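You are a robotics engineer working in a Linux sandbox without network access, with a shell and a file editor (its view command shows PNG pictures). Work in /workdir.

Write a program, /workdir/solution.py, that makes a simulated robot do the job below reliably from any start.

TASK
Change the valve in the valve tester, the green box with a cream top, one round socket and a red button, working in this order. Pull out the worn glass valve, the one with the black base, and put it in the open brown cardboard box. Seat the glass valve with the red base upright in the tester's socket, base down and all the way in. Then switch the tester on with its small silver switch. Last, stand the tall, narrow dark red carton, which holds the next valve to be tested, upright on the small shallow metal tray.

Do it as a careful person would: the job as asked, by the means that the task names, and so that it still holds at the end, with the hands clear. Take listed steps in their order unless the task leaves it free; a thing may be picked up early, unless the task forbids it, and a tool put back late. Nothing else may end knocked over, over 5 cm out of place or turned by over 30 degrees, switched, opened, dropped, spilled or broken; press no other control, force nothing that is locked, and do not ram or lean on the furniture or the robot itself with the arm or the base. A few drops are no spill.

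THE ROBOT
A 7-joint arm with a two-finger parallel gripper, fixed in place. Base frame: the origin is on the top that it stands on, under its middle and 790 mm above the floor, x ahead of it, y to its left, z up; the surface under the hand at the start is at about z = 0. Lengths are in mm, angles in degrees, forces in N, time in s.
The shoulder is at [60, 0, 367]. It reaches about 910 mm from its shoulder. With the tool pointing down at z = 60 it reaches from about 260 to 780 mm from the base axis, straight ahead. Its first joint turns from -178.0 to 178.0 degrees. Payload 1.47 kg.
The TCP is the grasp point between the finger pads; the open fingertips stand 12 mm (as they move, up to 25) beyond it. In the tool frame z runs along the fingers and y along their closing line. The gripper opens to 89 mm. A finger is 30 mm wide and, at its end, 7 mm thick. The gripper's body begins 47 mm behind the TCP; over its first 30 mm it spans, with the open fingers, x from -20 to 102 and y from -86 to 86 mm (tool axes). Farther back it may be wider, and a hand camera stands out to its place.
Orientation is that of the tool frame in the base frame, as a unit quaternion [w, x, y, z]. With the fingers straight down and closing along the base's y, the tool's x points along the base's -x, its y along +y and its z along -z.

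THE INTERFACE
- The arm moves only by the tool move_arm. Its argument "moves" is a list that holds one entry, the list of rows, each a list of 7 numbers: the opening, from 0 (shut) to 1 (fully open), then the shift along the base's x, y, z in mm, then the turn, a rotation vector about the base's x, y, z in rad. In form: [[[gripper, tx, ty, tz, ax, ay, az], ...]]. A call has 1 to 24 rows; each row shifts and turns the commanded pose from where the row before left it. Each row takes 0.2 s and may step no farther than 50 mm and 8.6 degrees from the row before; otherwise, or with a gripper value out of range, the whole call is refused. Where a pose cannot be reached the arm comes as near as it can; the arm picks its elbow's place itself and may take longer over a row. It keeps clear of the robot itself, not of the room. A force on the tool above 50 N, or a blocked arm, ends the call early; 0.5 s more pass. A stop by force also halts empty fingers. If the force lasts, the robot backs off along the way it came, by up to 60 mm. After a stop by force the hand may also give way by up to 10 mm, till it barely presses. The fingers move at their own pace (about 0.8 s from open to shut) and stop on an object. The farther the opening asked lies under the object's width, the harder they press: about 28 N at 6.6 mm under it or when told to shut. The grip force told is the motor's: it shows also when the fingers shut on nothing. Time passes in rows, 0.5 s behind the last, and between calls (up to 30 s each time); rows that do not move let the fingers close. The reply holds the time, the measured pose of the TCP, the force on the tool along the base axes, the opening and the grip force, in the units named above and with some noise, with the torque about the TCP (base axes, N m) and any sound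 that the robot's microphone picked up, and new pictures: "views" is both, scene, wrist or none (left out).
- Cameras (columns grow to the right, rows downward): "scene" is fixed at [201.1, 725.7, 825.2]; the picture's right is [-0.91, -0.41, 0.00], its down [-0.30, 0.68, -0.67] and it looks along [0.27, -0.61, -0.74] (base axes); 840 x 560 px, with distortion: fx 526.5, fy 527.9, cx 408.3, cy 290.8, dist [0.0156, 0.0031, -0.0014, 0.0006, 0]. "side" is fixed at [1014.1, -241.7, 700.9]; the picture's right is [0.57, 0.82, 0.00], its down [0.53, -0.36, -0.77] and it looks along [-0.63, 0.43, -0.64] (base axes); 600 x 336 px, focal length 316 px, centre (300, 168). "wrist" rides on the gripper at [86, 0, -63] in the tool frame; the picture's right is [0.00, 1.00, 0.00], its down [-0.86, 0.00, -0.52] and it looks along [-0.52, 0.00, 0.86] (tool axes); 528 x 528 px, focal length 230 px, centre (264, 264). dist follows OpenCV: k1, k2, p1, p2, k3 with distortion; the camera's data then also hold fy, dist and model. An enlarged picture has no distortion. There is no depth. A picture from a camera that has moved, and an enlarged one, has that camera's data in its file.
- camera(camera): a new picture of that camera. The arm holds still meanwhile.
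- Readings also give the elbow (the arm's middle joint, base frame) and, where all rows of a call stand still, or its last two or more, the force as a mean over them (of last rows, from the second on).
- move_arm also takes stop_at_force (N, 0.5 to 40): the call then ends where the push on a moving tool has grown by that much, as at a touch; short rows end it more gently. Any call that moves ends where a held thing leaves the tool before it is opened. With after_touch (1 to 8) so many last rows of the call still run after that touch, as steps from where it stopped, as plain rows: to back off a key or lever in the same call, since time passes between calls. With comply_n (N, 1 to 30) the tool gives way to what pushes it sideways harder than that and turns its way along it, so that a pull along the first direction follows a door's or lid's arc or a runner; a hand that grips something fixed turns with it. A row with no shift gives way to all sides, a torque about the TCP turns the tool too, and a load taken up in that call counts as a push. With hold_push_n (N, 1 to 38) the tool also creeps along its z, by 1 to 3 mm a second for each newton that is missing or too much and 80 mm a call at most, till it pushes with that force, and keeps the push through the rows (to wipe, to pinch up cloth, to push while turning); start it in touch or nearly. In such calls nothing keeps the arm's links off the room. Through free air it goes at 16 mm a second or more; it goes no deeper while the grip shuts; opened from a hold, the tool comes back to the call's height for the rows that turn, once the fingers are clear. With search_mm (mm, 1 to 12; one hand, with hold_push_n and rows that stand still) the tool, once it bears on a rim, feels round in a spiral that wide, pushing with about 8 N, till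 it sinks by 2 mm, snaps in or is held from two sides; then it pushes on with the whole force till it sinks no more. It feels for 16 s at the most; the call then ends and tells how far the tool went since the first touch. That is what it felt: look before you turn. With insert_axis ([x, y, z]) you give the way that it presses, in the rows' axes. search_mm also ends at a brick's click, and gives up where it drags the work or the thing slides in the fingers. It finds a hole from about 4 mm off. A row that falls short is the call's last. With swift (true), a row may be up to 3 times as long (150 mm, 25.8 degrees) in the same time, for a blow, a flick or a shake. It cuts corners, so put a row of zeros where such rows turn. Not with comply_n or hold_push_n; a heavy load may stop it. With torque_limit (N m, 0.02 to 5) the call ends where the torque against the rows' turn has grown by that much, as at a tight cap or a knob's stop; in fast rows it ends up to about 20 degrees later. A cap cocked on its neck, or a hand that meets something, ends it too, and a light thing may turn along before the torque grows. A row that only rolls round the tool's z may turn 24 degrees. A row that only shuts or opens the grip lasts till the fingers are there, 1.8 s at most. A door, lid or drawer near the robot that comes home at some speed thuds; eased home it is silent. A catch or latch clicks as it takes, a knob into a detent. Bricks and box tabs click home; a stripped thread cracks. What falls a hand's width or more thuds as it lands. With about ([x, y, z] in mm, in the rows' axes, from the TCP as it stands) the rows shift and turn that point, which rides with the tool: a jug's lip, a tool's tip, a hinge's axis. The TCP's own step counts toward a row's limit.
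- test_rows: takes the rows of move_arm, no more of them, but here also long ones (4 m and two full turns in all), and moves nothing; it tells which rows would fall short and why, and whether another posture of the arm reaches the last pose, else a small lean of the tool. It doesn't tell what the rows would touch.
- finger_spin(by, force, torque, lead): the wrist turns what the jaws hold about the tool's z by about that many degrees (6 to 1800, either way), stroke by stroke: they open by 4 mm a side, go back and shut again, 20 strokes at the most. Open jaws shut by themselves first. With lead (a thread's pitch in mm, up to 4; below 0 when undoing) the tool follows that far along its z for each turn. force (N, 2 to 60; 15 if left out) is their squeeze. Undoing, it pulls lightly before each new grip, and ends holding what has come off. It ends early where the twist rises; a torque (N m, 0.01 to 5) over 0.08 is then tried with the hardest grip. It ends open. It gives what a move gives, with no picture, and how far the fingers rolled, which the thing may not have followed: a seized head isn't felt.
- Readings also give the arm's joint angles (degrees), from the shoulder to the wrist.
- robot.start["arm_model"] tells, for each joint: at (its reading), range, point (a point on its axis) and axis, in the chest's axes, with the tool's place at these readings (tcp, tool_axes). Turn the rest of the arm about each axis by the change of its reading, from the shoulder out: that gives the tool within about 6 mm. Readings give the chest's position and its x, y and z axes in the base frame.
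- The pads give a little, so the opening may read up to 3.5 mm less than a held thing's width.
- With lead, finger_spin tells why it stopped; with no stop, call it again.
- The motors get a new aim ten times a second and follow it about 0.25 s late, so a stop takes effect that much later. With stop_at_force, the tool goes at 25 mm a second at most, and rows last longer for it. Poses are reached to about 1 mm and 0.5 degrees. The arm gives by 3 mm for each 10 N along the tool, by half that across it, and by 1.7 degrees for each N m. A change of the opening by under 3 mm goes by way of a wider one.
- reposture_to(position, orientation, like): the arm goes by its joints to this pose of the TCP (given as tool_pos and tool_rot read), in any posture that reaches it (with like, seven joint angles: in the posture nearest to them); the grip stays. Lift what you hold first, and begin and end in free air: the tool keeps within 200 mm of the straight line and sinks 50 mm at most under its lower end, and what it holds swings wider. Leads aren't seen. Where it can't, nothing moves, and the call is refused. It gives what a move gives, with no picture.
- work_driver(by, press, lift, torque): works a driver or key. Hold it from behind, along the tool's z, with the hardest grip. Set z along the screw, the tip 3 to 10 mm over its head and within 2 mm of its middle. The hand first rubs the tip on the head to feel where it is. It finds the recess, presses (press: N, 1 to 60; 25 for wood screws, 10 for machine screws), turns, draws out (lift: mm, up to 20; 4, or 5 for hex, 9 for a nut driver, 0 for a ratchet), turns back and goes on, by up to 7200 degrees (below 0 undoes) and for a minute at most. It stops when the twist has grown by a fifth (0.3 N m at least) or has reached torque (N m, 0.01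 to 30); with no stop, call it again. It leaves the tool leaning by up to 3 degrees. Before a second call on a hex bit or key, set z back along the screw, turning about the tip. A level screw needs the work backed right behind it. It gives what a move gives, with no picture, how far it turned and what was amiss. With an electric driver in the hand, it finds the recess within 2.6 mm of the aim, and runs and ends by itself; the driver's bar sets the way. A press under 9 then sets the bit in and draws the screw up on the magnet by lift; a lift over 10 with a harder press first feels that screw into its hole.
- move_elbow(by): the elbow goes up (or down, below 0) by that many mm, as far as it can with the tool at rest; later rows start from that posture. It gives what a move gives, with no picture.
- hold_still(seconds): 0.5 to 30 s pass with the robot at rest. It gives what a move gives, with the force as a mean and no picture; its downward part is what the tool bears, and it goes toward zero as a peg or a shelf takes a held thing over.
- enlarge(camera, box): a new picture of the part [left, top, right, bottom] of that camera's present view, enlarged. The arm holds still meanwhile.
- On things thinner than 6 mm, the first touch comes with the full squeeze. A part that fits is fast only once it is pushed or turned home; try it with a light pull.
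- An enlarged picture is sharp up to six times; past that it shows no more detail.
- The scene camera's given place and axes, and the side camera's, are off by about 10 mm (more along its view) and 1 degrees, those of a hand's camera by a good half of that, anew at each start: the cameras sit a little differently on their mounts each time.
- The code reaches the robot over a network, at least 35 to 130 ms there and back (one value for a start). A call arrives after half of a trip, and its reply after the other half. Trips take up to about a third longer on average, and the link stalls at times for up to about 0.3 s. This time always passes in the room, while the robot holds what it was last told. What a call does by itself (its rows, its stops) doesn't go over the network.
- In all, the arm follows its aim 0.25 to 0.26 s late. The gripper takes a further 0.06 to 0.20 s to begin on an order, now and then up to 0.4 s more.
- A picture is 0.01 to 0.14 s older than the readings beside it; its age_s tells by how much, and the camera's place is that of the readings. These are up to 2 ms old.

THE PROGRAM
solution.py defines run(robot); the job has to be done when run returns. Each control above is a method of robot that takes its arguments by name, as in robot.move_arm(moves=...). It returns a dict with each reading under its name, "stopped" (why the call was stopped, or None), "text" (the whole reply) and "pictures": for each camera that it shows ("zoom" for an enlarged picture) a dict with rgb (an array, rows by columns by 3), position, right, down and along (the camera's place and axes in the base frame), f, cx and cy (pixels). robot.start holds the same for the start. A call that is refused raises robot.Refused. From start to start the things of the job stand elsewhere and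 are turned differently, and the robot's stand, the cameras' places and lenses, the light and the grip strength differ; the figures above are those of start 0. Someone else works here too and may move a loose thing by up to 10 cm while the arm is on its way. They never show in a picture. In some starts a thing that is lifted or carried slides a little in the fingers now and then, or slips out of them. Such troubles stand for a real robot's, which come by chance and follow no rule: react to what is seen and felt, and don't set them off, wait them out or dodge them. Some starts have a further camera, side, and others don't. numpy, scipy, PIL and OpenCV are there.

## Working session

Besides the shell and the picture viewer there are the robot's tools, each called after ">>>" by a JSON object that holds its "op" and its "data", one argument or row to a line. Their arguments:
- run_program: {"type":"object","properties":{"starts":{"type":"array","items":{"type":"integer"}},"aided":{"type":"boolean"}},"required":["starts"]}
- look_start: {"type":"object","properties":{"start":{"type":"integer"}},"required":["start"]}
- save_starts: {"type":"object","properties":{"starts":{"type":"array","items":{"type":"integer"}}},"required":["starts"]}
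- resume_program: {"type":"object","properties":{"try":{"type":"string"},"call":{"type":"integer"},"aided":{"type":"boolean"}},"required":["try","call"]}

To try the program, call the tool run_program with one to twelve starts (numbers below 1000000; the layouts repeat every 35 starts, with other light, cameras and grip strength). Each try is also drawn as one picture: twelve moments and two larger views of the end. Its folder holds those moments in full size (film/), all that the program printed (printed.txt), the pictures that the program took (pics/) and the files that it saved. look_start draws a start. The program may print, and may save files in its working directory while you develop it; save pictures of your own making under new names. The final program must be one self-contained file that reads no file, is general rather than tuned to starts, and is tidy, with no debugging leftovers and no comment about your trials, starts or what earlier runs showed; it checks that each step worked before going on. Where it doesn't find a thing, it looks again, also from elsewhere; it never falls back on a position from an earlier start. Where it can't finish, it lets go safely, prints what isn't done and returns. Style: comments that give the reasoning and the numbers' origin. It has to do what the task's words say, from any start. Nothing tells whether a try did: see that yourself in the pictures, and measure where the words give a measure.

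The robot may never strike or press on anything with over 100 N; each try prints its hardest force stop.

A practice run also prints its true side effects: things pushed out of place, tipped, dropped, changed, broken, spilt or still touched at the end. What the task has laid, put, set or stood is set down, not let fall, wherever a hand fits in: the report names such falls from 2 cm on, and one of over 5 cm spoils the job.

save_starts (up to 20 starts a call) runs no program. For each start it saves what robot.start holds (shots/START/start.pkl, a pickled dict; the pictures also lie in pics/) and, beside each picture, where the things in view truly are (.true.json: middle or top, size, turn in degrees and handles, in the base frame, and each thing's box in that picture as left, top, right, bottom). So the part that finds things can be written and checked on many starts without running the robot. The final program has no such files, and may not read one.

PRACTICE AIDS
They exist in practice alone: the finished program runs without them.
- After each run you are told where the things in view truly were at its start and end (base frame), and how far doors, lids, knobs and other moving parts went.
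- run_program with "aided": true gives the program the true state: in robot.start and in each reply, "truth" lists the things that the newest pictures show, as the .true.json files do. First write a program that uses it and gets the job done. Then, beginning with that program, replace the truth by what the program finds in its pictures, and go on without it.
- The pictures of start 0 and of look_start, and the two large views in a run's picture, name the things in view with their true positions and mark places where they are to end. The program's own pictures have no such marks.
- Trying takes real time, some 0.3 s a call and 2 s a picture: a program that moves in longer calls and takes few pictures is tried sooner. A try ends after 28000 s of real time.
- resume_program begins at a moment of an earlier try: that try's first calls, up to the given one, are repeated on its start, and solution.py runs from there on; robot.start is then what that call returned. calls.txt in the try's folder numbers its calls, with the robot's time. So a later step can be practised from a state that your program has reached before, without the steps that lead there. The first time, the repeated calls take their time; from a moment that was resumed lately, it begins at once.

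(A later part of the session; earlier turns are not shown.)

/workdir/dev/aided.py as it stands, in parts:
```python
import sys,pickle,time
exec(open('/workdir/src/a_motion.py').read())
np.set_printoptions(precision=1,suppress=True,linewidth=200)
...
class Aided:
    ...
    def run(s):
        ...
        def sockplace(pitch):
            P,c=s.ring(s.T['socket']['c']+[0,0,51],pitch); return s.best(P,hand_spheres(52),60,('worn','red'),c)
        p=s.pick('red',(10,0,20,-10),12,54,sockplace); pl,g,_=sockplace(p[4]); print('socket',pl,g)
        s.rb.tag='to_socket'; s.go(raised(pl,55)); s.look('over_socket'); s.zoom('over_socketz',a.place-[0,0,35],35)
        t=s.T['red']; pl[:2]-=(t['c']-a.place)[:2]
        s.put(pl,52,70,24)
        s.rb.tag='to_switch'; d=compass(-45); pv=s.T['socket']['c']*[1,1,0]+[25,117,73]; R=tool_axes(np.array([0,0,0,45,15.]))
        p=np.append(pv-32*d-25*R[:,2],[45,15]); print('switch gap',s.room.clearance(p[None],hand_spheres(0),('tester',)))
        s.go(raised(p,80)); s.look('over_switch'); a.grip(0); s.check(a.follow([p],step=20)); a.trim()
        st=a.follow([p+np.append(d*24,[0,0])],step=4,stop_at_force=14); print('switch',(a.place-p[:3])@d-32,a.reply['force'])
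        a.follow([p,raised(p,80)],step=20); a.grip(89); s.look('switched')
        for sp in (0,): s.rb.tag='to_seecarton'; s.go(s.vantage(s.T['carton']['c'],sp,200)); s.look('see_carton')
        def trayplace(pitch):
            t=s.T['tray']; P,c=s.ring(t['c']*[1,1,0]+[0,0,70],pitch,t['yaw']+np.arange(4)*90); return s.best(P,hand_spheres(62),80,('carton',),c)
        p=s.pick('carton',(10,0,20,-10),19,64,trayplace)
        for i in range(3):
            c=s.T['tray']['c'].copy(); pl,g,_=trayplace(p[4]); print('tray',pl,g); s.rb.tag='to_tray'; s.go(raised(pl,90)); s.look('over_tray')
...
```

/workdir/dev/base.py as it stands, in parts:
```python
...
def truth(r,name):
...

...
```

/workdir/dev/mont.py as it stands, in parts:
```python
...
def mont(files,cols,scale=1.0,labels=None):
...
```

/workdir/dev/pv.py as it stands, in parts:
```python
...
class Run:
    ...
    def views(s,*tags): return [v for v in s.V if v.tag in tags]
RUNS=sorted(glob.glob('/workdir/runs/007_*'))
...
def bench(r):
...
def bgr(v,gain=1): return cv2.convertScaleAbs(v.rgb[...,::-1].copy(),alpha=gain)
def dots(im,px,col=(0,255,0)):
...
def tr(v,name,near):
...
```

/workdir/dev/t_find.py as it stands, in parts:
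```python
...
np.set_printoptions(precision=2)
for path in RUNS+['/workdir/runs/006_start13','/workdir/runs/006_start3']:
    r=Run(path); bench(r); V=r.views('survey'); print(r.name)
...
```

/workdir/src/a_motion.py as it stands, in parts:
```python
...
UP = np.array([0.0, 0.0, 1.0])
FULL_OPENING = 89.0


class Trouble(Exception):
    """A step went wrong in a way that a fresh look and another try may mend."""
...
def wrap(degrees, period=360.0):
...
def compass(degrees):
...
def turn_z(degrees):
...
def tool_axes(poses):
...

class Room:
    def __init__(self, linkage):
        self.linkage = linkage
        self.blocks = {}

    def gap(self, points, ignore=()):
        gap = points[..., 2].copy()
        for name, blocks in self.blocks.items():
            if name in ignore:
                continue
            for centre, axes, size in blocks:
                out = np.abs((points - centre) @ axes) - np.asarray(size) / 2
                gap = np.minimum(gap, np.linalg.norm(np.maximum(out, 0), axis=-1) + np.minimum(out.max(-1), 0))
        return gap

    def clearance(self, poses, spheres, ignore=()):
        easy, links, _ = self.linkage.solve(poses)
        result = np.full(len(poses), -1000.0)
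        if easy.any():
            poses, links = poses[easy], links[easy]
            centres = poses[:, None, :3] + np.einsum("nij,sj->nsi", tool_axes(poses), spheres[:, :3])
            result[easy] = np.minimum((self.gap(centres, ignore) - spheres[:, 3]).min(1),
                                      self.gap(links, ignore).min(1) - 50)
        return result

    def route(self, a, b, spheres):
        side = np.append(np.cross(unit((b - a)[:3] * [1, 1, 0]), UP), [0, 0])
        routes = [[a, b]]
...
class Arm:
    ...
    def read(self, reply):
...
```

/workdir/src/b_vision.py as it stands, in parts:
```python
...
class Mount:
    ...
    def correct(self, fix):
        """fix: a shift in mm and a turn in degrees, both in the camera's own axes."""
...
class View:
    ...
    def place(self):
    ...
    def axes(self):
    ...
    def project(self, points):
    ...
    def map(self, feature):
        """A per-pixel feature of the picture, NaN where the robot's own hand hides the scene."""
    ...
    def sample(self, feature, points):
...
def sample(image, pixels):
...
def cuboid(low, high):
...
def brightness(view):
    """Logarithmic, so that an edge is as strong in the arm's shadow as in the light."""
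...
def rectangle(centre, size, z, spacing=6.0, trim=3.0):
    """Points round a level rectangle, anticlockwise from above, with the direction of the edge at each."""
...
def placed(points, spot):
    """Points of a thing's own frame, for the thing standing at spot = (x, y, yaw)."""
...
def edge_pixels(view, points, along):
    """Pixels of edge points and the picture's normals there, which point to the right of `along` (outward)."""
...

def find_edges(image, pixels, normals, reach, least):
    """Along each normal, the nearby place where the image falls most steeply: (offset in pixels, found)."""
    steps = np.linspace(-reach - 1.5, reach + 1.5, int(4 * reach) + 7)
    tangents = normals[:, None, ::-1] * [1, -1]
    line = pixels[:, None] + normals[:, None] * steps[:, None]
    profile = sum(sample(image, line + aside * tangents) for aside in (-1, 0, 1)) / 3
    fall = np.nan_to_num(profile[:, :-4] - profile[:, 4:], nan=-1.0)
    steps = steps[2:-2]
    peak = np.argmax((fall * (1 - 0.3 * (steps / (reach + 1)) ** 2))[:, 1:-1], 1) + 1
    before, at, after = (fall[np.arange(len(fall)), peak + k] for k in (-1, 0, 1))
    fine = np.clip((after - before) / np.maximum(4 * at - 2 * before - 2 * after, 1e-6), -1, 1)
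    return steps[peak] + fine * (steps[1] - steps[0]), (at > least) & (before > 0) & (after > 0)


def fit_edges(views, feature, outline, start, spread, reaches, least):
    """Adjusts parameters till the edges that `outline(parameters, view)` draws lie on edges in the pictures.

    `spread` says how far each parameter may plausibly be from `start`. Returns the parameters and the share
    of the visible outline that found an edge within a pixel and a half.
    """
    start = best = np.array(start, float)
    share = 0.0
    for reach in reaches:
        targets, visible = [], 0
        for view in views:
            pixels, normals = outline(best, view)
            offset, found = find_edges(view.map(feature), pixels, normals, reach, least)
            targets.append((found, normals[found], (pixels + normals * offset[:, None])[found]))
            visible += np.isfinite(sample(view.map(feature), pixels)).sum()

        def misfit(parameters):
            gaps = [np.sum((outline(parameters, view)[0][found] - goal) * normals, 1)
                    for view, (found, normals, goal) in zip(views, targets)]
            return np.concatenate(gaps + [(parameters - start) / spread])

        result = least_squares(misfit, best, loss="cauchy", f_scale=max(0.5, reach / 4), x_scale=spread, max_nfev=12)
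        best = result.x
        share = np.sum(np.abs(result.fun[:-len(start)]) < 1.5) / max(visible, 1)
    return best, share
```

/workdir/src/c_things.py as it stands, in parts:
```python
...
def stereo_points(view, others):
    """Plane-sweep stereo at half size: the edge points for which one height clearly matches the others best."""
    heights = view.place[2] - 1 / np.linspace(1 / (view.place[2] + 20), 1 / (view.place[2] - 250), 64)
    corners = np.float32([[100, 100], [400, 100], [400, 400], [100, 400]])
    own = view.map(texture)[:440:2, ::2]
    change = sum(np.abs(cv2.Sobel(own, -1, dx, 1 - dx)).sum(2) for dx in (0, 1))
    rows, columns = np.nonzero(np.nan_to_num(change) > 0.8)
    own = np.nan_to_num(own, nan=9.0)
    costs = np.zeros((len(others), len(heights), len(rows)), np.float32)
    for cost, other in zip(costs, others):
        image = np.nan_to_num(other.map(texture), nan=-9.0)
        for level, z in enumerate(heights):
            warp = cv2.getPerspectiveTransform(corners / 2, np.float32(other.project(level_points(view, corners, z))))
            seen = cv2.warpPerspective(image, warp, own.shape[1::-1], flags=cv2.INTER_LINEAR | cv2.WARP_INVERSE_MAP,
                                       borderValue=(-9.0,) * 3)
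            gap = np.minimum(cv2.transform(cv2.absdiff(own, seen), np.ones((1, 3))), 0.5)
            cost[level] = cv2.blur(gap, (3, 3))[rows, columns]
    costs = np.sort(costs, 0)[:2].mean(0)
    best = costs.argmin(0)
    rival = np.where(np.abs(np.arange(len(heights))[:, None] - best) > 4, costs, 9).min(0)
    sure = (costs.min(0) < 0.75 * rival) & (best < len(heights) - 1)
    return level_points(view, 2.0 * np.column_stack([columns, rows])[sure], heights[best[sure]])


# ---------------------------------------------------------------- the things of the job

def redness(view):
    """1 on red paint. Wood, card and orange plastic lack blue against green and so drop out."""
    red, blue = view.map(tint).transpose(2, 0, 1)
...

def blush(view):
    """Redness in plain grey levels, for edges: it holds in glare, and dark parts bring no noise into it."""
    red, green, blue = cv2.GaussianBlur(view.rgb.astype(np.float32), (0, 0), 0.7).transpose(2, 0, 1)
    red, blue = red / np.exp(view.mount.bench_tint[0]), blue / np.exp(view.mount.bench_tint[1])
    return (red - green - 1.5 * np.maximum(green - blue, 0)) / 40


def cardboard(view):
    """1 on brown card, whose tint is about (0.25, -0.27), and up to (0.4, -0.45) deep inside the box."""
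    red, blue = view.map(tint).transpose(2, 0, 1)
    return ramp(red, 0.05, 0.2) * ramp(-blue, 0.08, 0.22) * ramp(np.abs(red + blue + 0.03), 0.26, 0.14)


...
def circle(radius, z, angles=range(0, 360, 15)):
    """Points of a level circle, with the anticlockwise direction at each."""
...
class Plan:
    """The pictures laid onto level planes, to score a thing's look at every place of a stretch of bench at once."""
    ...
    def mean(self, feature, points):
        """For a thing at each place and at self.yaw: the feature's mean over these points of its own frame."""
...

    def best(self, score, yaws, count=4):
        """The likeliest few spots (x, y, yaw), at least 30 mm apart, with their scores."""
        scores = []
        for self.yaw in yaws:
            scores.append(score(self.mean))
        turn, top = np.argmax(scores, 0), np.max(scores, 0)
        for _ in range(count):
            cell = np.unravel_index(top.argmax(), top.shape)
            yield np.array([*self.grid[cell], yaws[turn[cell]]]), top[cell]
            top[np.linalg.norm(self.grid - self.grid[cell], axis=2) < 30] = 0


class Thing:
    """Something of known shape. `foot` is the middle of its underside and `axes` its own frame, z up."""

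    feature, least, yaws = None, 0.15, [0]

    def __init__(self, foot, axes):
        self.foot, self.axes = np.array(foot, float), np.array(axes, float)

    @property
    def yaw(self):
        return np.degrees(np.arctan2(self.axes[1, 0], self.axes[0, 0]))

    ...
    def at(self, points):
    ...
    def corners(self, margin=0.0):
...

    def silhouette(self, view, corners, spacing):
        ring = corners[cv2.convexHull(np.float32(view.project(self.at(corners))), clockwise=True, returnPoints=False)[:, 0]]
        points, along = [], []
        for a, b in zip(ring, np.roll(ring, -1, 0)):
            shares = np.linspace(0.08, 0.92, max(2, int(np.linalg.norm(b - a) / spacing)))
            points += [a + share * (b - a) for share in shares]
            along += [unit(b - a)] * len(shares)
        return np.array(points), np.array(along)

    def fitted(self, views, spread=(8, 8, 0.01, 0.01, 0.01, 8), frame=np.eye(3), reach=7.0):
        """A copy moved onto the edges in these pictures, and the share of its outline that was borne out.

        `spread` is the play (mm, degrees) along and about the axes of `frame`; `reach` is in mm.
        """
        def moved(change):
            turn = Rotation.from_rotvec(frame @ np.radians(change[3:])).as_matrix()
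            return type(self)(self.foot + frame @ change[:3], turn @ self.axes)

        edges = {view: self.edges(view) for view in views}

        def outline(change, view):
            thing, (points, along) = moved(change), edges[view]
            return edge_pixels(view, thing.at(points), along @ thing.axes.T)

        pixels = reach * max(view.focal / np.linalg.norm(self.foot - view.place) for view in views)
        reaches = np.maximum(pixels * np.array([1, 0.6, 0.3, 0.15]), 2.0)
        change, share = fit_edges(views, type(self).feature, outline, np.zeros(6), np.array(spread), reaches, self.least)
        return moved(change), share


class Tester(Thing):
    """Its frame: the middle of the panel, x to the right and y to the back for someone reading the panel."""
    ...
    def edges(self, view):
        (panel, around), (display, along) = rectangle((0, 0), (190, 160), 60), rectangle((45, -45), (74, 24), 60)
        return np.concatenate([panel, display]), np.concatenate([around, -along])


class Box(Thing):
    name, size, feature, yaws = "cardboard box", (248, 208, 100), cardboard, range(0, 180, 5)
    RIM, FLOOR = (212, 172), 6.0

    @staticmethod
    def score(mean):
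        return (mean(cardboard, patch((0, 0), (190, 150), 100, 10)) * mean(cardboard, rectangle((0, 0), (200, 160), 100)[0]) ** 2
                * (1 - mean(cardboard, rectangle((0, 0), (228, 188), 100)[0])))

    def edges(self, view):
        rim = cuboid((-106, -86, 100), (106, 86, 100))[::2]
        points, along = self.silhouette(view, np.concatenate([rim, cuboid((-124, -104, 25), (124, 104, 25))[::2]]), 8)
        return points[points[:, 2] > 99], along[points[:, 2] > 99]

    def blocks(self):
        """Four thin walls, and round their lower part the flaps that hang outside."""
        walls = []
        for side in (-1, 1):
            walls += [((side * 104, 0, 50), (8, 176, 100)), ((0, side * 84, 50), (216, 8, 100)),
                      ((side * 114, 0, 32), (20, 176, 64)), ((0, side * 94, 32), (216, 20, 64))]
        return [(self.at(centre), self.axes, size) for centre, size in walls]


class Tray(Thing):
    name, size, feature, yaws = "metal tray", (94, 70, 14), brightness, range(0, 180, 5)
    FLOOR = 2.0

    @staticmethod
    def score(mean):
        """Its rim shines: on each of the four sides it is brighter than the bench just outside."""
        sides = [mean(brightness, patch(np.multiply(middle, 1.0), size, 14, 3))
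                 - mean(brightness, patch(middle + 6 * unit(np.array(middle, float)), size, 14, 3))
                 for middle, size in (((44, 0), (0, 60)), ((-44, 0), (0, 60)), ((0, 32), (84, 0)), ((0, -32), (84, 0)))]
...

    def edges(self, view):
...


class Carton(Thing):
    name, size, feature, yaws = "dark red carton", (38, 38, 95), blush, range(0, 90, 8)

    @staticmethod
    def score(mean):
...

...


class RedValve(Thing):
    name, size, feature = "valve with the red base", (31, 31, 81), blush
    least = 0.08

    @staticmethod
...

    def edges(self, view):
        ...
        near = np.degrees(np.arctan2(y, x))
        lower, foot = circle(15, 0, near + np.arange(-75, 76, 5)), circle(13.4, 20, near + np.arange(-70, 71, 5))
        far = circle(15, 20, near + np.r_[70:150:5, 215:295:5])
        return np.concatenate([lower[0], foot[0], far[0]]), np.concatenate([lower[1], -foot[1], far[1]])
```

View /workdir/tmp/m1.png

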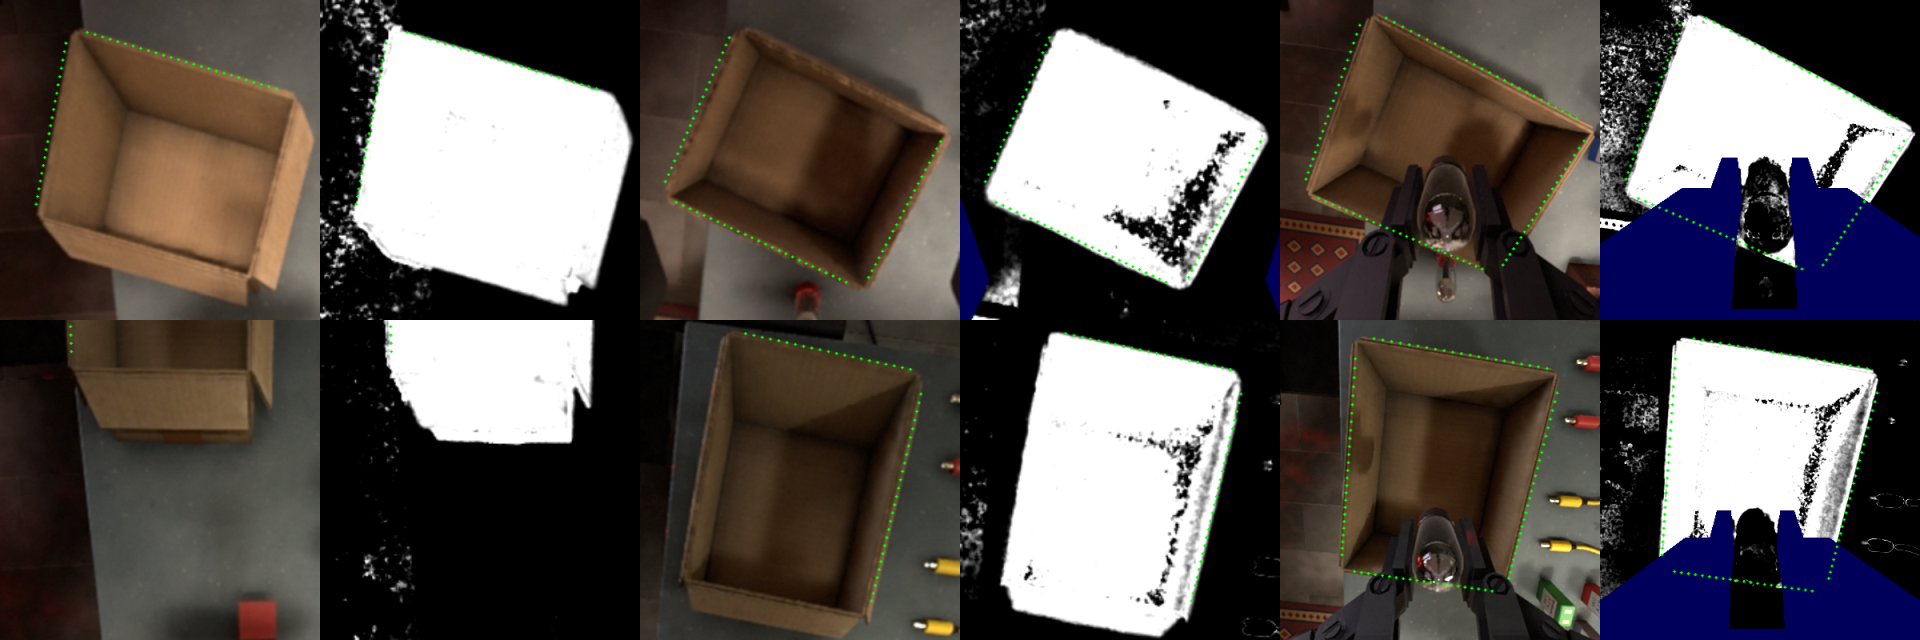

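```bash
cd /workdir && python3 - <<'E'
s=open('src/c_things.py').read()
a=s.index("def blush"); b=s.index("def cardboard")
s=s[:a]+'''def balanced(view):
    """Red, green and blue, scaled so that the bench is grey, in units of 40 grey levels."""
    scale = 40 * np.exp([view.mount.bench_tint[0], 0, view.mount.bench_tint[1]])
    return (cv2.GaussianBlur(view.rgb.astype(np.float32), (0, 0), 0.7) / scale).transpose(2, 0, 1)


def blush(view):
    """Redness in plain grey levels, for edges: blur doesn't shift these, and dark parts bring in no noise."""
    red, green, blue = balanced(view)
    return red - green - 1.5 * np.maximum(green - blue, 0)


def ochre(view):
    """The same for brown card."""
    red, green, blue = balanced(view)
    return red - blue - np.abs(red + blue - 2 * green)


'''+s[b:]
s=s.replace('"cardboard box", (248, 208, 100), cardboard,','"cardboard box", (248, 208, 100), ochre,').replace("    RIM, FLOOR = (212, 172), 6.0","    least, slack, FLOOR = 0.08, 3.0, 6.0")
s=s.replace("feature, least, yaws = None, 0.15, [0]","feature, least, slack, yaws = None, 0.15, 0.8, [0]")
s=s.replace("""        pixels = reach * max(view.focal / np.linalg.norm(self.foot - view.place) for view in views)
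        reaches = np.maximum(pixels * np.array([1, 0.6, 0.3, 0.15]), 2.0)
        change, share = fit_edges(views, type(self).feature, outline, np.zeros(6), np.array(spread), reaches, self.least)
""","""        per_mm = max(view.focal / np.linalg.norm(self.at([0, 0, self.size[2] / 2]) - view.place) for view in views)
        slack = max(1.5, self.slack * per_mm)
        reaches = np.maximum(reach * per_mm * np.array([1, 0.6, 0.3, 0.15]), 1.5 * slack)
        change, share = fit_edges(views, type(self).feature, outline, np.zeros(6), np.array(spread), reaches,
                                  self.least, slack)
""")
open('src/c_things.py','w').write(s)
s=open('src/b_vision.py').read()
s=s.replace("reaches, least):\n    \"\"\"Adjusts","reaches, least, slack):\n    \"\"\"Adjusts").replace("within a pixel and a half.","within `slack` pixels.").replace("< 1.5) / max(visible","< slack) / max(visible").replace("f_scale=max(0.5, reach / 4)","f_scale=max(slack, reach / 2) / 2")
s=s.replace("steps = np.linspace(-reach - 1.5, reach + 1.5, int(4 * reach) + 7)","steps = np.arange(-int(2 * reach) - 3, int(2 * reach) + 4) / 2 * grain").replace("def find_edges(image, pixels, normals, reach, least):","def find_edges(image, pixels, normals, reach, least, grain):")
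s=s.replace("    steps = np.arange(-int(2 * reach) - 3, int(2 * reach) + 4) / 2 * grain","    count = int(2 * reach / grain) + 3\n    steps = np.arange(-count, count + 1) * grain / 2")
s=s.replace("line + aside * tangents)","line + aside * grain * tangents)").replace("find_edges(view.map(feature), pixels, normals, reach, least)","find_edges(view.map(feature), pixels, normals, reach, least, max(1.0, slack / 2))")
open('src/b_vision.py','w').write(s)
E
cat > dev/t_conf.py <<'E'
from pv import *
np.set_printoptions(precision=1); rng=np.random.default_rng(0)
res={}
for path in RUNS+['/workdir/runs/006_start13']:
    r=Run(path); bench(r)
    for K,n,tags,per in ((Box,'box',('survey','over_box'),180),(Tray,'tray',('over_tray',),180),(Carton,'carton',('hover_carton','around_carton'),90),(RedValve,'red',('hover_red','hoverz_red','around_red'),1e-3)):
        T=r.truth[n]; f=T['c']*[1,1,0]
        for tag in tags:
            V=r.views(tag); th,sh=K(f+2.5*compass(rng.uniform(0,360)),turn_z(T['yaw']+2)).fitted(V); bad=[]
            for k in range(8):
                t2,s2=K(f+rng.uniform(12,60)*compass(rng.uniform(0,360)),turn_z(T['yaw'])).fitted(V) if tag!='survey' else (th,0)
                if np.linalg.norm(t2.foot-th.foot)>4: bad.append(s2)
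            e=turn_z(T['yaw'] if n=='box' else 0).T@(th.foot-f)
            res.setdefault((n,tag),[]).append('%.2f(%.1f,%.1f,%.0f)!%.2f'%(sh,*e[:2],wrap(th.yaw-T['yaw'],per),max(bad+[0])))
for k,v in res.items(): print(k[1],k[0],' '.join(v))
E
cd dev && python3 t_conf.py
```

```text
survey box 0.78(-4.5,4.4,-0)!0.00 0.67(-3.7,1.1,0)!0.00 0.51(0.8,-1.2,-0)!0.00 0.66(0.2,3.9,0)!0.00 0.79(-0.6,3.4,-0)!0.00 0.69(-4.0,0.4,0)!0.00 0.74(-1.3,2.7,-0)!0.00
over_box box 0.76(-4.0,0.5,0)!0.72 0.88(-3.6,1.3,0)!0.63 0.73(0.5,3.5,-0)!0.49 0.86(0.0,1.6,0)!0.51 1.00(-0.9,3.1,-1)!0.56 0.63(-3.7,1.5,-0)!0.54 0.81(-4.0,4.4,-0)!0.71
over_tray tray 0.75(0.0,0.0,-0)!0.45 0.87(-0.3,-0.1,-0)!0.40 0.79(0.4,0.7,-0)!0.46 0.80(-0.1,0.0,0)!0.44 0.62(-1.0,-0.3,-0)!0.27 0.87(1.0,1.5,-1)!0.59 0.78(-0.5,-0.2,-0)!0.47
hover_carton carton 0.86(0.3,-0.5,0)!0.11 0.97(-0.7,-0.2,1)!0.35 1.00(0.3,-0.1,0)!0.10 0.79(-0.1,-0.8,0)!0.14 1.00(-0.4,-0.4,0)!0.17 0.76(0.5,-0.5,0)!0.15 0.95(-0.4,-0.6,1)!0.24
around_carton carton 0.75(0.5,-0.8,0)!0.07 0.94(-0.6,-0.1,0)!0.37 0.90(0.3,-0.7,1)!0.27 0.63(-0.3,-0.0,0)!0.11 0.93(-0.5,-0.2,0)!0.52 0.82(0.7,-0.8,1)!0.13 0.90(-0.7,-0.6,2)!0.41
hover_red red 0.86(-0.1,-0.1,0)!0.15 0.93(-0.6,-0.8,0)!0.18 0.77(-1.1,-0.3,-0)!0.20 0.97(-1.1,-1.0,-0)!0.21 1.00(0.1,-0.5,0)!0.14 0.88(-0.2,-0.2,0)!0.22 0.98(-0.4,-0.2,-0)!0.45
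hoverz_red red 0.95(0.1,0.3,-0)!0.09 1.00(-0.3,-0.3,0)!0.31 0.96(-0.1,-0.0,0)!0.40 1.00(-0.8,-0.7,-0)!0.46 1.00(0.3,-0.2,0)!0.25 1.00(0.2,0.1,0)!0.27 1.00(0.1,0.0,-0)!0.36
around_red red 0.83(0.5,0.0,0)!0.14 0.88(-0.4,-0.9,-0)!0.21 0.86(-0.9,0.0,-0)!0.34 0.82(-0.7,-1.5,-0)!0.11 1.00(-0.2,-0.4,-0)!0.00 0.83(0.1,-0.2,-0)!0.11 0.90(-0.3,-0.1,-0)!0.25
```

```bash
cd /workdir && cat > dev/t_box2.py <<'E'
from pv import *
for path in RUNS+['/workdir/runs/006_start13','/workdir/runs/006_start3']:
    r=Run(path); bench(r); T=r.truth['box']; th=Box(T['c']*[1,1,0],turn_z(T['yaw'])); V=r.views('survey')+r.views('over_box')[:1]; E={v:th.edges(v) for v in V}
    def outline(p,v):
        P,A=E[v]; P=P.copy(); o=np.cross(A,UP).round(); side=np.where(o[:,0]>0,0,np.where(o[:,0]<0,1,np.where(o[:,1]>0,2,3)))
        return edge_pixels(v,th.at(P+o*p[side][:,None]+p[4]*UP),A@th.axes.T)
    p,sh=fit_edges(V,ochre,outline,np.zeros(5),np.array([9,9,9,9,.01]),(7,5,3,2),0.08,1.5); print(r.name,p,round(sh,2))
E
cd dev && python3 t_box2.py
```

```text
007_start1 [-0.9  4.6  4.5 -0.5  0. ] 0.88
007_start11 [-0.3  3.9  4.1 -0.3 -0. ] 0.9
007_start4 [0.7 5.  4.9 1.4 0. ] 0.8
007_start5 [ 0.4  3.4  4.2 -0.9 -0. ] 0.87
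007_start7 [-0.5  3.   4.4 -0.8 -0. ] 0.88
007_start9 [-0.2  4.2  4.6 -0.1 -0. ] 0.93
006_start13 [-0.6  4.2  3.7 -2.2 -0. ] 0.95
006_start3 [ 0.2  3.9  4.6 -1.  -0. ] 0.92
```

```bash
cd /workdir && python3 - <<'E'
s=open('src/c_things.py').read()
s=s.replace("cuboid((-106, -86, 100), (106, 86, 100))","cuboid((-108, -88, 100), (108, 88, 100))").replace("rectangle((0, 0), (200, 160), 100)","rectangle((0, 0), (204, 164), 100)").replace("rectangle((0, 0), (228, 188), 100)","rectangle((0, 0), (230, 190), 100)")
open('src/c_things.py','w').write(s)
s=open('src/b_vision.py').read()
a=s.index("def fit_edges")
s=s[:a]+'''def fit_edges(views, feature, outline, start, spread, reaches, least, slack):
    """Adjusts parameters till the edges that `outline(parameters, view)` draws lie on edges in the pictures.

    `spread` says how far each parameter may plausibly be from `start`; the search narrows through `reaches`
    (pixels). Returns the parameters and the share of the visible outline that lies within `slack` pixels of an
    edge. That share is taken for the worst direction, since a straight edge says nothing about a shift along it.
    """
    start = best = np.array(start, float)
    for reach in reaches:
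        targets, visible = [], []
        for view in views:
            pixels, normals = outline(best, view)
            offset, found = find_edges(view.map(feature), pixels, normals, reach, least, max(1.0, slack / 2))
            targets.append((found, normals[found], (pixels + normals * offset[:, None])[found]))
            visible.append(normals[np.isfinite(sample(view.map(feature), pixels))])

        def misfit(parameters):
            gaps = [np.sum((outline(parameters, view)[0][found] - goal) * normals, 1)
                    for view, (found, normals, goal) in zip(views, targets)]
            return np.concatenate(gaps + [(parameters - start) / spread])

        result = least_squares(misfit, best, loss="cauchy", f_scale=max(slack, reach / 2) / 2, x_scale=spread, max_nfev=12)
        best = result.x
    borne_out = np.concatenate([normals for _, normals, _ in targets])[np.abs(result.fun[:-len(start)]) < slack]
    ways = np.array([compass(angle)[:2] for angle in range(0, 180, 15)]).T
    return best, np.min(np.sum((borne_out @ ways) ** 2, 0) / (np.sum((np.concatenate(visible) @ ways) ** 2, 0) + 1))
'''
open('src/b_vision.py','w').write(s)
E
cat > dev/t_hand.py <<'E'
from pv import *
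np.set_printoptions(precision=1); rng=np.random.default_rng(0)
def perturb(th,v,dz,tilt):
    R=Rotation.from_rotvec(v.tool_axes[:,1]*np.radians(tilt)).as_matrix()
    return type(th)(v.tool_place+R@(th.foot-v.tool_place)+dz*UP,R@th.axes)
for path in RUNS+['/workdir/runs/006_start13']:
    r=Run(path); bench(r); out=[]
    for K,name,tags in ((RedValve,'power valve',('gripped_red','grippedz_red','lifted_red','over_socket','over_socketz')),(Carton,'boxed power valve',('lifted_carton','over_tray'))):
        for tag in tags:
            v=r.views(tag)[0]; t=tr(v,name,v.tool_place); th=K(np.array(t['centre'])-[0,0,t['size'][2]/2],turn_z(t['yaw']))
            f,sh=th.fitted([v],(10,2,10,.01,10,.01),v.tool_axes); e=v.tool_axes.T@(f.at([0,0,t['size'][2]/2])-t['centre'])
            out.append('%.2f(%.1f,%.1f|%.0f/%d)'%(sh,e[0],e[2],f.tilt,t['tilt']))
    print(r.name,' '.join(out))
E
cd dev && python3 t_conf.py; python3 t_hand.py
```

```text
survey box 0.85(-2.8,2.4,-0)!0.00 0.90(-2.0,2.2,0)!0.00 0.78(-1.2,1.8,-1)!0.00 0.87(-1.5,2.0,0)!0.00 0.87(-2.3,2.5,-0)!0.00 0.92(-2.2,2.3,0)!0.00 0.96(-3.1,3.3,-1)!0.00
over_box box 0.89(-2.2,2.5,0)!0.19 0.87(-1.9,3.4,0)!0.34 0.87(-1.4,2.3,-0)!0.16 0.94(-1.8,2.5,0)!0.15 0.74(-2.5,1.9,-0)!0.17 0.52(-2.2,3.2,0)!0.22 0.54(-2.0,2.5,-0)!0.43
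over_tray tray 0.57(0.0,0.0,-0)!0.33 0.77(-0.3,-0.1,-0)!0.29 0.62(0.4,0.7,-0)!0.42 0.64(-0.1,0.0,0)!0.32 0.49(-1.0,-0.3,-0)!0.22 0.76(1.0,1.5,-1)!0.41 0.61(-0.5,-0.2,-0)!0.36
hover_carton carton 0.75(0.3,-0.5,0)!0.00 0.95(-0.7,-0.2,1)!0.25 0.97(0.3,-0.1,0)!0.03 0.53(-0.1,-0.8,0)!0.04 0.97(-0.4,-0.4,0)!0.07 0.62(0.5,-0.5,0)!0.05 0.93(-0.4,-0.6,1)!0.15
around_carton carton 0.33(0.5,-0.8,0)!0.00 0.91(-0.6,-0.1,0)!0.27 0.87(0.3,-0.7,1)!0.03 0.16(-0.3,-0.0,0)!0.04 0.91(-0.5,-0.2,0)!0.35 0.66(0.7,-0.8,1)!0.03 0.84(-0.7,-0.6,2)!0.34
hover_red red 0.80(-0.1,-0.1,0)!0.04 0.88(-0.6,-0.8,0)!0.06 0.69(-1.1,-0.3,-0)!0.12 0.93(-1.1,-1.0,-0)!0.09 0.98(0.1,-0.5,0)!0.08 0.77(-0.2,-0.2,0)!0.04 0.94(-0.4,-0.2,-0)!0.29
hoverz_red red 0.90(0.1,0.3,-0)!0.05 0.98(-0.3,-0.3,0)!0.11 0.92(-0.1,-0.0,0)!0.34 0.98(-0.8,-0.7,-0)!0.34 0.98(0.3,-0.2,0)!0.19 0.98(0.2,0.1,0)!0.18 0.98(0.1,0.0,-0)!0.23
around_red red 0.75(0.5,0.0,0)!0.03 0.81(-0.4,-0.9,-0)!0.11 0.77(-0.9,0.0,-0)!0.12 0.73(-0.7,-1.5,-0)!0.05 0.98(-0.2,-0.4,-0)!0.00 0.75(0.1,-0.2,-0)!0.04 0.87(-0.3,-0.1,-0)!0.15
007_start1 0.68(3.7,-4.5|1/0) 0.94(1.5,-2.3|0/0) 0.71(3.2,-4.1|1/0) 0.55(3.0,-3.4|1/0) 0.82(1.8,-2.2|1/0) 0.88(-0.9,-2.3|2/0) 0.58(-1.3,2.9|1/0)
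007_start11 0.66(2.2,-2.5|0/0) 0.87(1.7,-2.0|0/0) 0.73(2.1,-2.4|0/0) 0.71(2.6,-2.7|0/0) 0.93(1.9,-1.9|0/0) 0.54(-0.2,0.4|0/0) 0.80(-0.0,0.4|1/0)
007_start4 0.53(0.2,-1.6|0/0) 0.83(1.3,-2.5|0/0) 0.45(-26.6,30.9|12/0) 0.61(3.1,-4.6|1/0) 0.93(1.4,-2.1|0/0) 0.83(-0.7,0.6|10/10) 0.69(-1.8,0.8|10/10)
007_start5 0.53(0.7,-1.4|1/0) 0.90(-0.0,-1.1|1/0) 0.56(1.7,-3.9|0/0) 0.66(-1.2,0.4|1/0) 0.90(-0.1,-1.6|1/0) 0.61(0.0,0.5|1/0) 0.75(-1.0,1.1|4/4)
007_start7 0.74(1.8,-3.2|0/0) 0.98(0.4,-1.7|0/0) 0.73(2.8,-3.6|1/0) 0.75(4.3,-3.5|3/0) 0.96(1.1,-1.7|0/0) 0.80(-0.4,-0.6|0/0) 0.76(-0.7,0.2|0/0)
007_start9 0.66(3.3,-4.4|1/0) 0.87(1.7,-2.2|0/0) 0.64(3.0,-5.8|1/0) 0.83(0.6,-0.8|1/0) 0.87(0.7,-1.8|0/0) 0.68(1.3,-2.7|1/0) 0.70(-0.0,1.3|1/0)
006_start13 0.64(2.1,-2.5|1/0) 0.75(1.2,-1.8|0/0) 0.61(2.2,-3.0|0/0) 0.68(1.8,-1.9|1/0) 0.70(1.1,-1.6|0/0) 0.51(-0.3,-0.3|1/0) 0.83(-0.6,0.1|0/0)
```

```bash
cd /workdir && cat > dev/t_red1.py <<'E'
from pv import *
np.set_printoptions(precision=2); A=[]
for path in RUNS+['/workdir/runs/006_start13']:
    r=Run(path); bench(r); V=r.views('hoverz_red','grippedz_red'); th=RedValve(r.truth['red']['c']*[1,1,0],np.eye(3))
    def outline(p,view):
        x,y,_=view.place-th.foot; near=np.degrees(np.arctan2(y,x))
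        lower, foot = circle(p[2], 0, near + np.arange(-75, 76, 5)), circle(p[3], p[4], near + np.arange(-70, 71, 5)); far = circle(p[5], p[6], near + np.r_[70:150:5, 215:295:5])
        o=th.foot+[p[0],p[1],0]+(view.tag=='grippedz_red')*np.array([p[7],p[8],0])
        return edge_pixels(view,o+np.concatenate([lower[0], foot[0], far[0]]), np.concatenate([lower[1], -foot[1], far[1]]))
    p,sh=fit_edges(V,blush,outline,[0,0,15,13.4,20,15,20,0,0],np.array([1,1,3,3,3,3,3,1,1.]),(12,8,5,4),0.08,3); print(r.name,p,round(sh,2)); A.append(p)
print(np.median(A,0))
E
cd dev && python3 t_red1.py
```

```text
007_start1 [-0.26 -0.19 15.62 14.17 20.93 15.51 19.73  0.46 -0.23] 0.88
007_start11 [-0.25 -0.73 15.43 14.02 20.95 15.34 20.19  0.21 -0.7 ] 0.9
007_start4 [-0.88 -0.12 15.69 14.11 20.15 15.44 19.56 -0.51  0.14] 0.85
007_start5 [-1.02 -0.89 15.4  14.15 21.12 15.53 19.9   0.06 -0.66] 0.93
007_start7 [-0.1  -0.59 15.55 14.15 20.88 15.37 19.7  -0.62  0.25] 0.92
007_start9 [-0.18 -0.07 15.54 14.04 20.76 15.49 19.88  0.03 -0.36] 0.91
006_start13 [-0.33 -0.16 15.51 14.14 20.95 15.37 19.96 -0.09 -0.61] 0.85
[-0.26 -0.19 15.54 14.14 20.93 15.44 19.88  0.03 -0.36]
```

```bash
cd /workdir && python3 - <<'E'
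s=open('src/c_things.py').read()
s=s.replace("circle(15, 0, near","circle(15.5, 0, near").replace("circle(13.4, 20, near","circle(14.1, 21, near").replace("far = circle(15, 20,","far = circle(15.5, 20,")
s=s.replace('''blush, range(0, 90, 8)
''','''blush, range(0, 90, 8)
    least, slack = 0.08, 1.2
''').replace("    FLOOR = 2.0\n","    least, slack, FLOOR = 0.1, 1.6, 2.0\n")
open('src/c_things.py','w').write(s)
E
cat > dev/t_worn0.py <<'E'
from pv import *
ims=[]
for path in (RUNS[0],RUNS[2],RUNS[4]):
    r=Run(path); bench(r); c=r.truth['worn']['c']-[0,0,40.5]
    for v in r.views('hoverz_worn','after_worn'):
        if v.tag=='after_worn': c=np.array(tr(v,'power valve',v.tool_place)['centre'])-[0,0,40.5]
        im=bgr(v,1.5)
        if v.tag=='after_worn':
            m=v.project(c+[0,0,40]).astype(int); im=cv2.resize(im[m[1]-66:m[1]+66,m[0]-66:m[0]+66],(528,528),interpolation=cv2.INTER_CUBIC); f=lambda p:(v.project(p)-m+66.5)*4-.5
        else: f=v.project
        dots(im,f(c+circle(15.5,0)[0])); dots(im,f(c+circle(13,62)[0]),(0,255,255)); dots(im,f(c+[[0,0,81]]),(0,0,255)); ims.append(im)
cv2.imwrite('/workdir/tmp/m1.png',mont(ims,6,0.6))
E
cd dev && python3 t_worn0.py && echo ok
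```

```text
ok
```

View /workdir/tmp/m1.png

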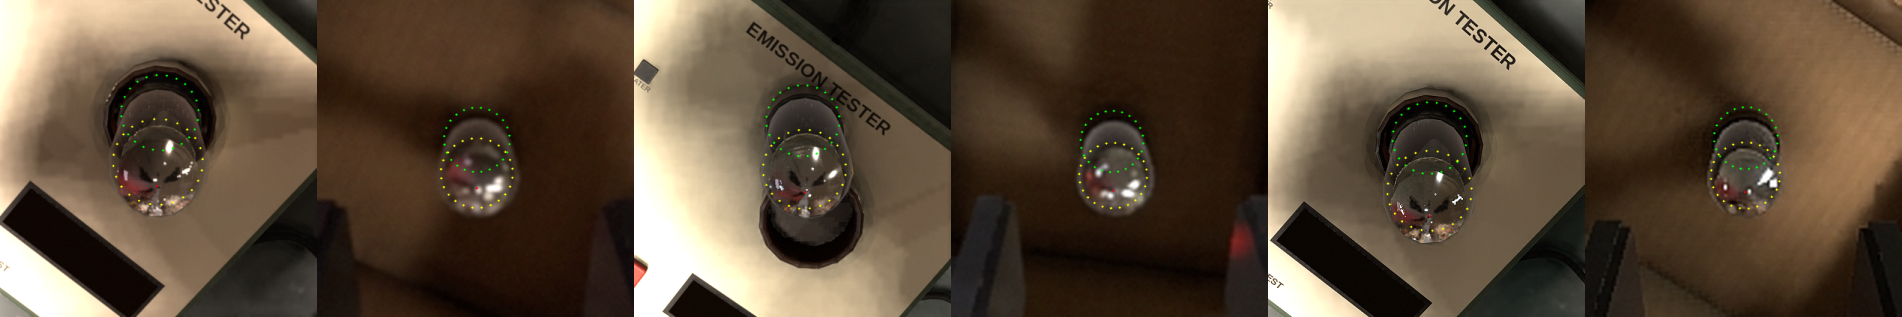

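```bash
cd /workdir && python3 - <<'E'
s=open('src/c_things.py').read()
s=s.replace("    heights = view.place[2] - 1 / np.linspace(1 / (view.place[2] + 20), 1 / (view.place[2] - 250), 64)\n",
"    eye = view.place[2]\n    heights = eye - 1 / np.linspace(1 / (eye + 20), 1 / max(eye - 250, 0.42 * eye), 64)\n")
s=s.replace('''

# ---------------------------------------------------------------- the things of the job
''','''

def relief(views):
    """The height of whatever stands on each cell of GROUND, from points that three pictures agree on."""
    shape = GROUND.shape[:2] + (54,)
    votes, hit = np.zeros(shape, np.uint8), np.zeros(shape, bool)
    for view in views:
        others = sorted(views, key=lambda other: np.linalg.norm(other.place - view.place))[1:5]
        cells = np.rint((stereo_points(view, others) - GROUND[0, 0]) / CELL).astype(int)
        own = np.zeros(shape, bool)
        own[tuple(cells[((cells >= 0) & (cells < shape)).all(1)].T)] = True
        hit |= own
        votes += ndimage.maximum_filter(own, 3)
    heights = ((hit & (votes >= 3)) * np.arange(shape[2]) * CELL).max(2)
    # Plain faces give stereo nothing to match. Round tall things, where the hand could meet such a face, a place
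    # counts as solid too if it looks unlike the bench from all sides.
    tall = ndimage.binary_opening(heights > 160, iterations=2)
    if tall.any():
        near = ndimage.distance_transform_edt(~tall) * CELL < 90
        levels = np.arange(CELL, heights[tall].max(), CELL)
        seen = np.array([view.sample(coloured, GROUND[near][:, None] + levels[:, None] * UP) for view in views])
        solid = (np.nansum(1 - seen, 0) < 1.0) & (np.isfinite(seen).sum(0) >= 4)
        heights[near] = np.maximum(heights[near], np.cumprod(solid, 1).sum(1) * CELL)
    return heights


# ---------------------------------------------------------------- the things of the job
''')
s=s.replace('''    def silhouette(self''','''    def covers(self, points, margin):
        """Which of these points lie under or over the thing, or within the margin of that."""
        outline = cv2.convexHull(np.float32(self.at(self.corners(margin))[:, :2]))[:, 0]
        sides = np.roll(outline, -1, 0) - outline
        away = points[..., None, :2] - outline
        return (sides[:, 0] * away[..., 1] - sides[:, 1] * away[..., 0] >= 0).all(-1)

    @classmethod
    def find(cls, views, heights, low, high):
        """The best of the likely spots whose outline the pictures bear out and whose height is right, or None."""
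        best, best_mark = None, 0.0
        for spot, score in Plan(views, low, high).best(cls.score, cls.yaws):
            if score < 0.2:
                break
            thing, share = cls([*spot[:2], 0], turn_z(spot[2])).fitted(views)
            top = np.percentile(np.append(heights[thing.covers(GROUND, 0)], 0), 85)
            if cls.tops[0] <= top <= cls.tops[1] and share > 0.3 and score * share > best_mark:
                best, best_mark = thing, score * share
        return best

    def silhouette(self''')
s=s.replace("def best(self, score, yaws, count=4)","def best(self, score, yaws, count=8)")
s=s.replace("    feature, least, slack, yaws = None, 0.15, 0.8, [0]\n","    feature, least, slack, yaws, tops = None, 0.15, 0.8, [0], (0, 300)\n")
s=s.replace("    least, slack, FLOOR = 0.1, 1.6, 2.0\n","    least, slack, tops, FLOOR = 0.1, 1.6, (0, 35), 2.0\n").replace("    least, slack = 0.08, 1.2\n","    least, slack, tops = 0.08, 1.2, (75, 120)\n").replace("    least = 0.08\n","    least, tops = 0.08, (40, 100)\n")
s+='''

def darkness(view):
    return -brightness(view)


class WornValve(Thing):
    """Black and glass have no colour to go by; it is known as the valve-high thing that stands on the panel."""

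    name, size, feature = "valve with the black base", (31, 31, 81), darkness
    least, slack = 0.1, 1.0

    @classmethod
    def find_on(cls, tester, heights):
        high = tester.covers(GROUND, 10) & (heights > 110) & (heights < 165)
        labels, count = ndimage.label(ndimage.binary_closing(high))
        if count == 0:
            return None
        blob = labels == 1 + np.argmax(np.bincount(labels.ravel())[1:])
        middle, socket = GROUND[blob].mean(0), tester.at(Tester.SOCKET)
        if blob.sum() < 5:
            return None
        return cls(socket if np.linalg.norm((middle - socket)[:2]) < 14 else middle + 60 * UP, np.eye(3))

    def edges(self, view):
        rings = [(15.5, 0), (15.5, 20), (14.3, 66), (12.5, 73.5), (8, 79), (0.1, 81)]
        return self.silhouette(view, np.concatenate([circle(radius, z)[0] for radius, z in rings]), 2.5)
'''
open('src/c_things.py','w').write(s)
s=open('src/a_motion.py').read()
s=s.replace("FULL_OPENING = 89.0\n","FULL_OPENING = 89.0\nCELL = 5.0\nGROUND = np.stack(np.meshgrid(np.arange(100, 1001, CELL), np.arange(-400, 901, CELL), [0.0], indexing=\"ij\"), -1)[:, :, 0]\n")
a=s.index("class Room:"); b=s.index("    def clearance(")
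s=s[:a]+'''class Room:
    def __init__(self, linkage):
        self.linkage = linkage
        self.things = {}
        self.set_fixtures(np.zeros(GROUND.shape[:2]))

    def set_fixtures(self, heights):
        self.heights = heights
        self.field = ndimage.distance_transform_edt(heights[..., None] < np.arange(0, 340, CELL)) * CELL

    def gap(self, points, ignore=()):
        cells = np.moveaxis((points - GROUND[0, 0]) / CELL, -1, 0)
        gap = np.minimum(points[..., 2], 3 + ndimage.map_coordinates(self.field, cells, order=1, mode="nearest"))
        for kind, thing in self.things.items():
            for centre, axes, size in thing.blocks() if kind not in ignore else ():
                out = np.abs((points - centre) @ axes) - np.asarray(size) / 2
                gap = np.minimum(gap, np.linalg.norm(np.maximum(out, 0), axis=-1) + np.minimum(out.max(-1), 0))
        return gap

'''+s[b:]
open('src/a_motion.py','w').write(s)
s=open('src/c_things.py').read()
s=s.replace('''        return np.concatenate([panel, display]), np.concatenate([around, -along])
''','''        return np.concatenate([panel, display]), np.concatenate([around, -along])

    def blocks(self):
        """Its case, its socket, and the work lamp over it (shade and arm), which the hand camera cannot see."""
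        parts = [((0, 0, 30), self.size), ((30, 25, 69), (42, 42, 18)),
                 ((0, -44, 560), (130, 130, 100)), ((-150, 25, 580), (300, 200, 50))]
        return [(self.at(centre), self.axes, size) for centre, size in parts]

    def calibrated(self, views):
        """Fits the panel's place and the camera's seat on the hand together, and corrects the mount.

        The panel is a flat pattern of known size, so pictures from several sides tell the two apart. The last
        parameter is how far blur makes pale parts spread, in pixels.
        """
        mount, (points, along) = views[0].mount, self.edges(None)

        def outline(parameters, view):
            if not np.array_equal(mount.fix, parameters[3:9]):
                mount.correct(parameters[3:9])
            pixels, normals = edge_pixels(view, placed(points, parameters), along @ turn_z(parameters[2]).T)
            return pixels + parameters[9] * normals, normals

        best, share = fit_edges(views, brightness, outline, [*self.foot[:2], self.yaw, *mount.fix, 0.6],
                                np.array([20, 20, 5, 6, 6, 12, 0.7, 0.7, 0.7, 0.5]), (12, 8, 4, 2, 2), 0.15, 1.5)
        mount.correct(best[3:9])
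        for view in views:
            view.maps.clear()
        return Tester([*best[:2], 0], turn_z(best[2])), share
''')
open('src/c_things.py','w').write(s)
E
cat > dev/t_all.py <<'E'
from pv import *
ims=[]; rng=np.random.default_rng(0)
for path in RUNS:
    r=Run(path); r.mount.correct(np.zeros(6)); bench(r); V=r.views('survey'); t=time.time(); lo,hi=(100,-350),(1000,850)
    spot,sc=next(Plan(V,lo,hi).best(Tester.score,Tester.yaws)); te,sh=Tester([*spot[:2],0],turn_z(spot[2])).calibrated(V+r.views('tester'))
    H=relief(V); o='%s te %.2f %.2f %s'%(r.name,sc,sh,(te.foot[:2]-r.panel[:2]).round(1))
    for K,n in ((Box,'box'),(Tray,'tray'),(Carton,'carton'),(RedValve,'red'),(WornValve,'worn')):
        th=K.find(V,H,lo,hi) if n!='worn' else K.find_on(te,H); o+=' %s %s'%(n,None if th is None else (th.foot-r.truth[n]['c'])[:2].round(1))
    v=r.views('hoverz_worn'); f,sh=th.fitted(v); o+=' hov %.2f %s'%(sh,(f.foot-r.truth['worn']['c'])[:2].round(1))
    o+=' false %.2f'%max(s2 for t2,s2 in [WornValve(th.foot+rng.uniform(14,50)*compass(rng.uniform(0,360)),np.eye(3)).fitted(v) for k in range(8)] if np.linalg.norm(t2.foot-f.foot)>4)
    o+=' gone %.2f'%WornValve(te.at(Tester.SOCKET),np.eye(3)).fitted(r.views('over_switch') and r.views('lifted_worn'))[1]
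    print(o,'%.0fs'%(time.time()-t))
    m=r.truth['socket']['c']*[1,1,0]+[-261,176,0]; i,j=np.rint((m-GROUND[0,0])/5).astype(int)[:2]
    im=cv2.applyColorMap(np.clip(H[i-30:i+31,j-30:j+31]*1.15,0,255).astype(np.uint8),cv2.COLORMAP_TURBO); im=cv2.resize(im[::-1,::-1],None,fx=5,fy=5,interpolation=0)
    P=placed(cuboid((-55,-58,0),(55,58,0))[[0,2,6,4]],[0,0,-135]); cv2.polylines(im,[(152-P[:,1::-1]).round().astype(np.int32)],True,(255,255,255)); ims.append(im)
cv2.imwrite('/workdir/tmp/m1.png',mont(ims,6,1))
E
cd dev && python3 t_all.py
```

```text
007_start1 te 0.78 0.95 [-0.1  0.3] box [0.9 3.6] tray [204.7 -74.7] carton [ 0.4 -0.6] red [-1.7  1.7] worn [-0.2  0.3] hov 0.58 [ 3.9 -0.8] false 0.15 gone 0.35 62s
007_start11 te 0.75 0.97 [-0.   0.4] box [1.9 2.2] tray [-1.1  0.3] carton [-0.3  0.2] red [ 1.3 -0.1] worn [-0.   0.4] hov 0.56 [3.5 0.4] false 0.31 gone 0.36 50s
007_start4 te 0.80 0.95 [-0.3 -0.1] box [-2.6  1.2] tray [0.6 0.5] carton [-0.2  0.2] red [ 1.  -0.7] worn [-2.3 -2.1] hov 0.53 [ 0.6 -0.6] false 0.27 gone 0.43 39s
007_start5 te 0.87 0.94 [-0.   0.3] box [-2.   1.5] tray [-1.3  0.3] carton [ 0.1 -0.4] red [ 1.4 -1. ] worn [-0.   0.3] hov 0.43 [3.5 0.3] false 0.32 gone 0.43 36s
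007_start7 te 0.89 0.95 [-0.2  0.2] box [-3.4 -1.2] tray [-0.6  0.5] carton [-0.3 -0.6] red [-0.5  0.2] worn [-0.2  0.2] hov 0.54 [ 4.2 -0.2] false 0.25 gone 0.54 34s
007_start9 te 0.91 0.96 [ 0.3 -0.4] box [3.1 0.9] tray [-245.7 -494.1] carton [ 0.  -0.3] red [2.1 0.6] worn [ 0.3 -0.3] hov 0.53 [ 4.2 -1.1] false 0.25 gone 0.38 33s
```

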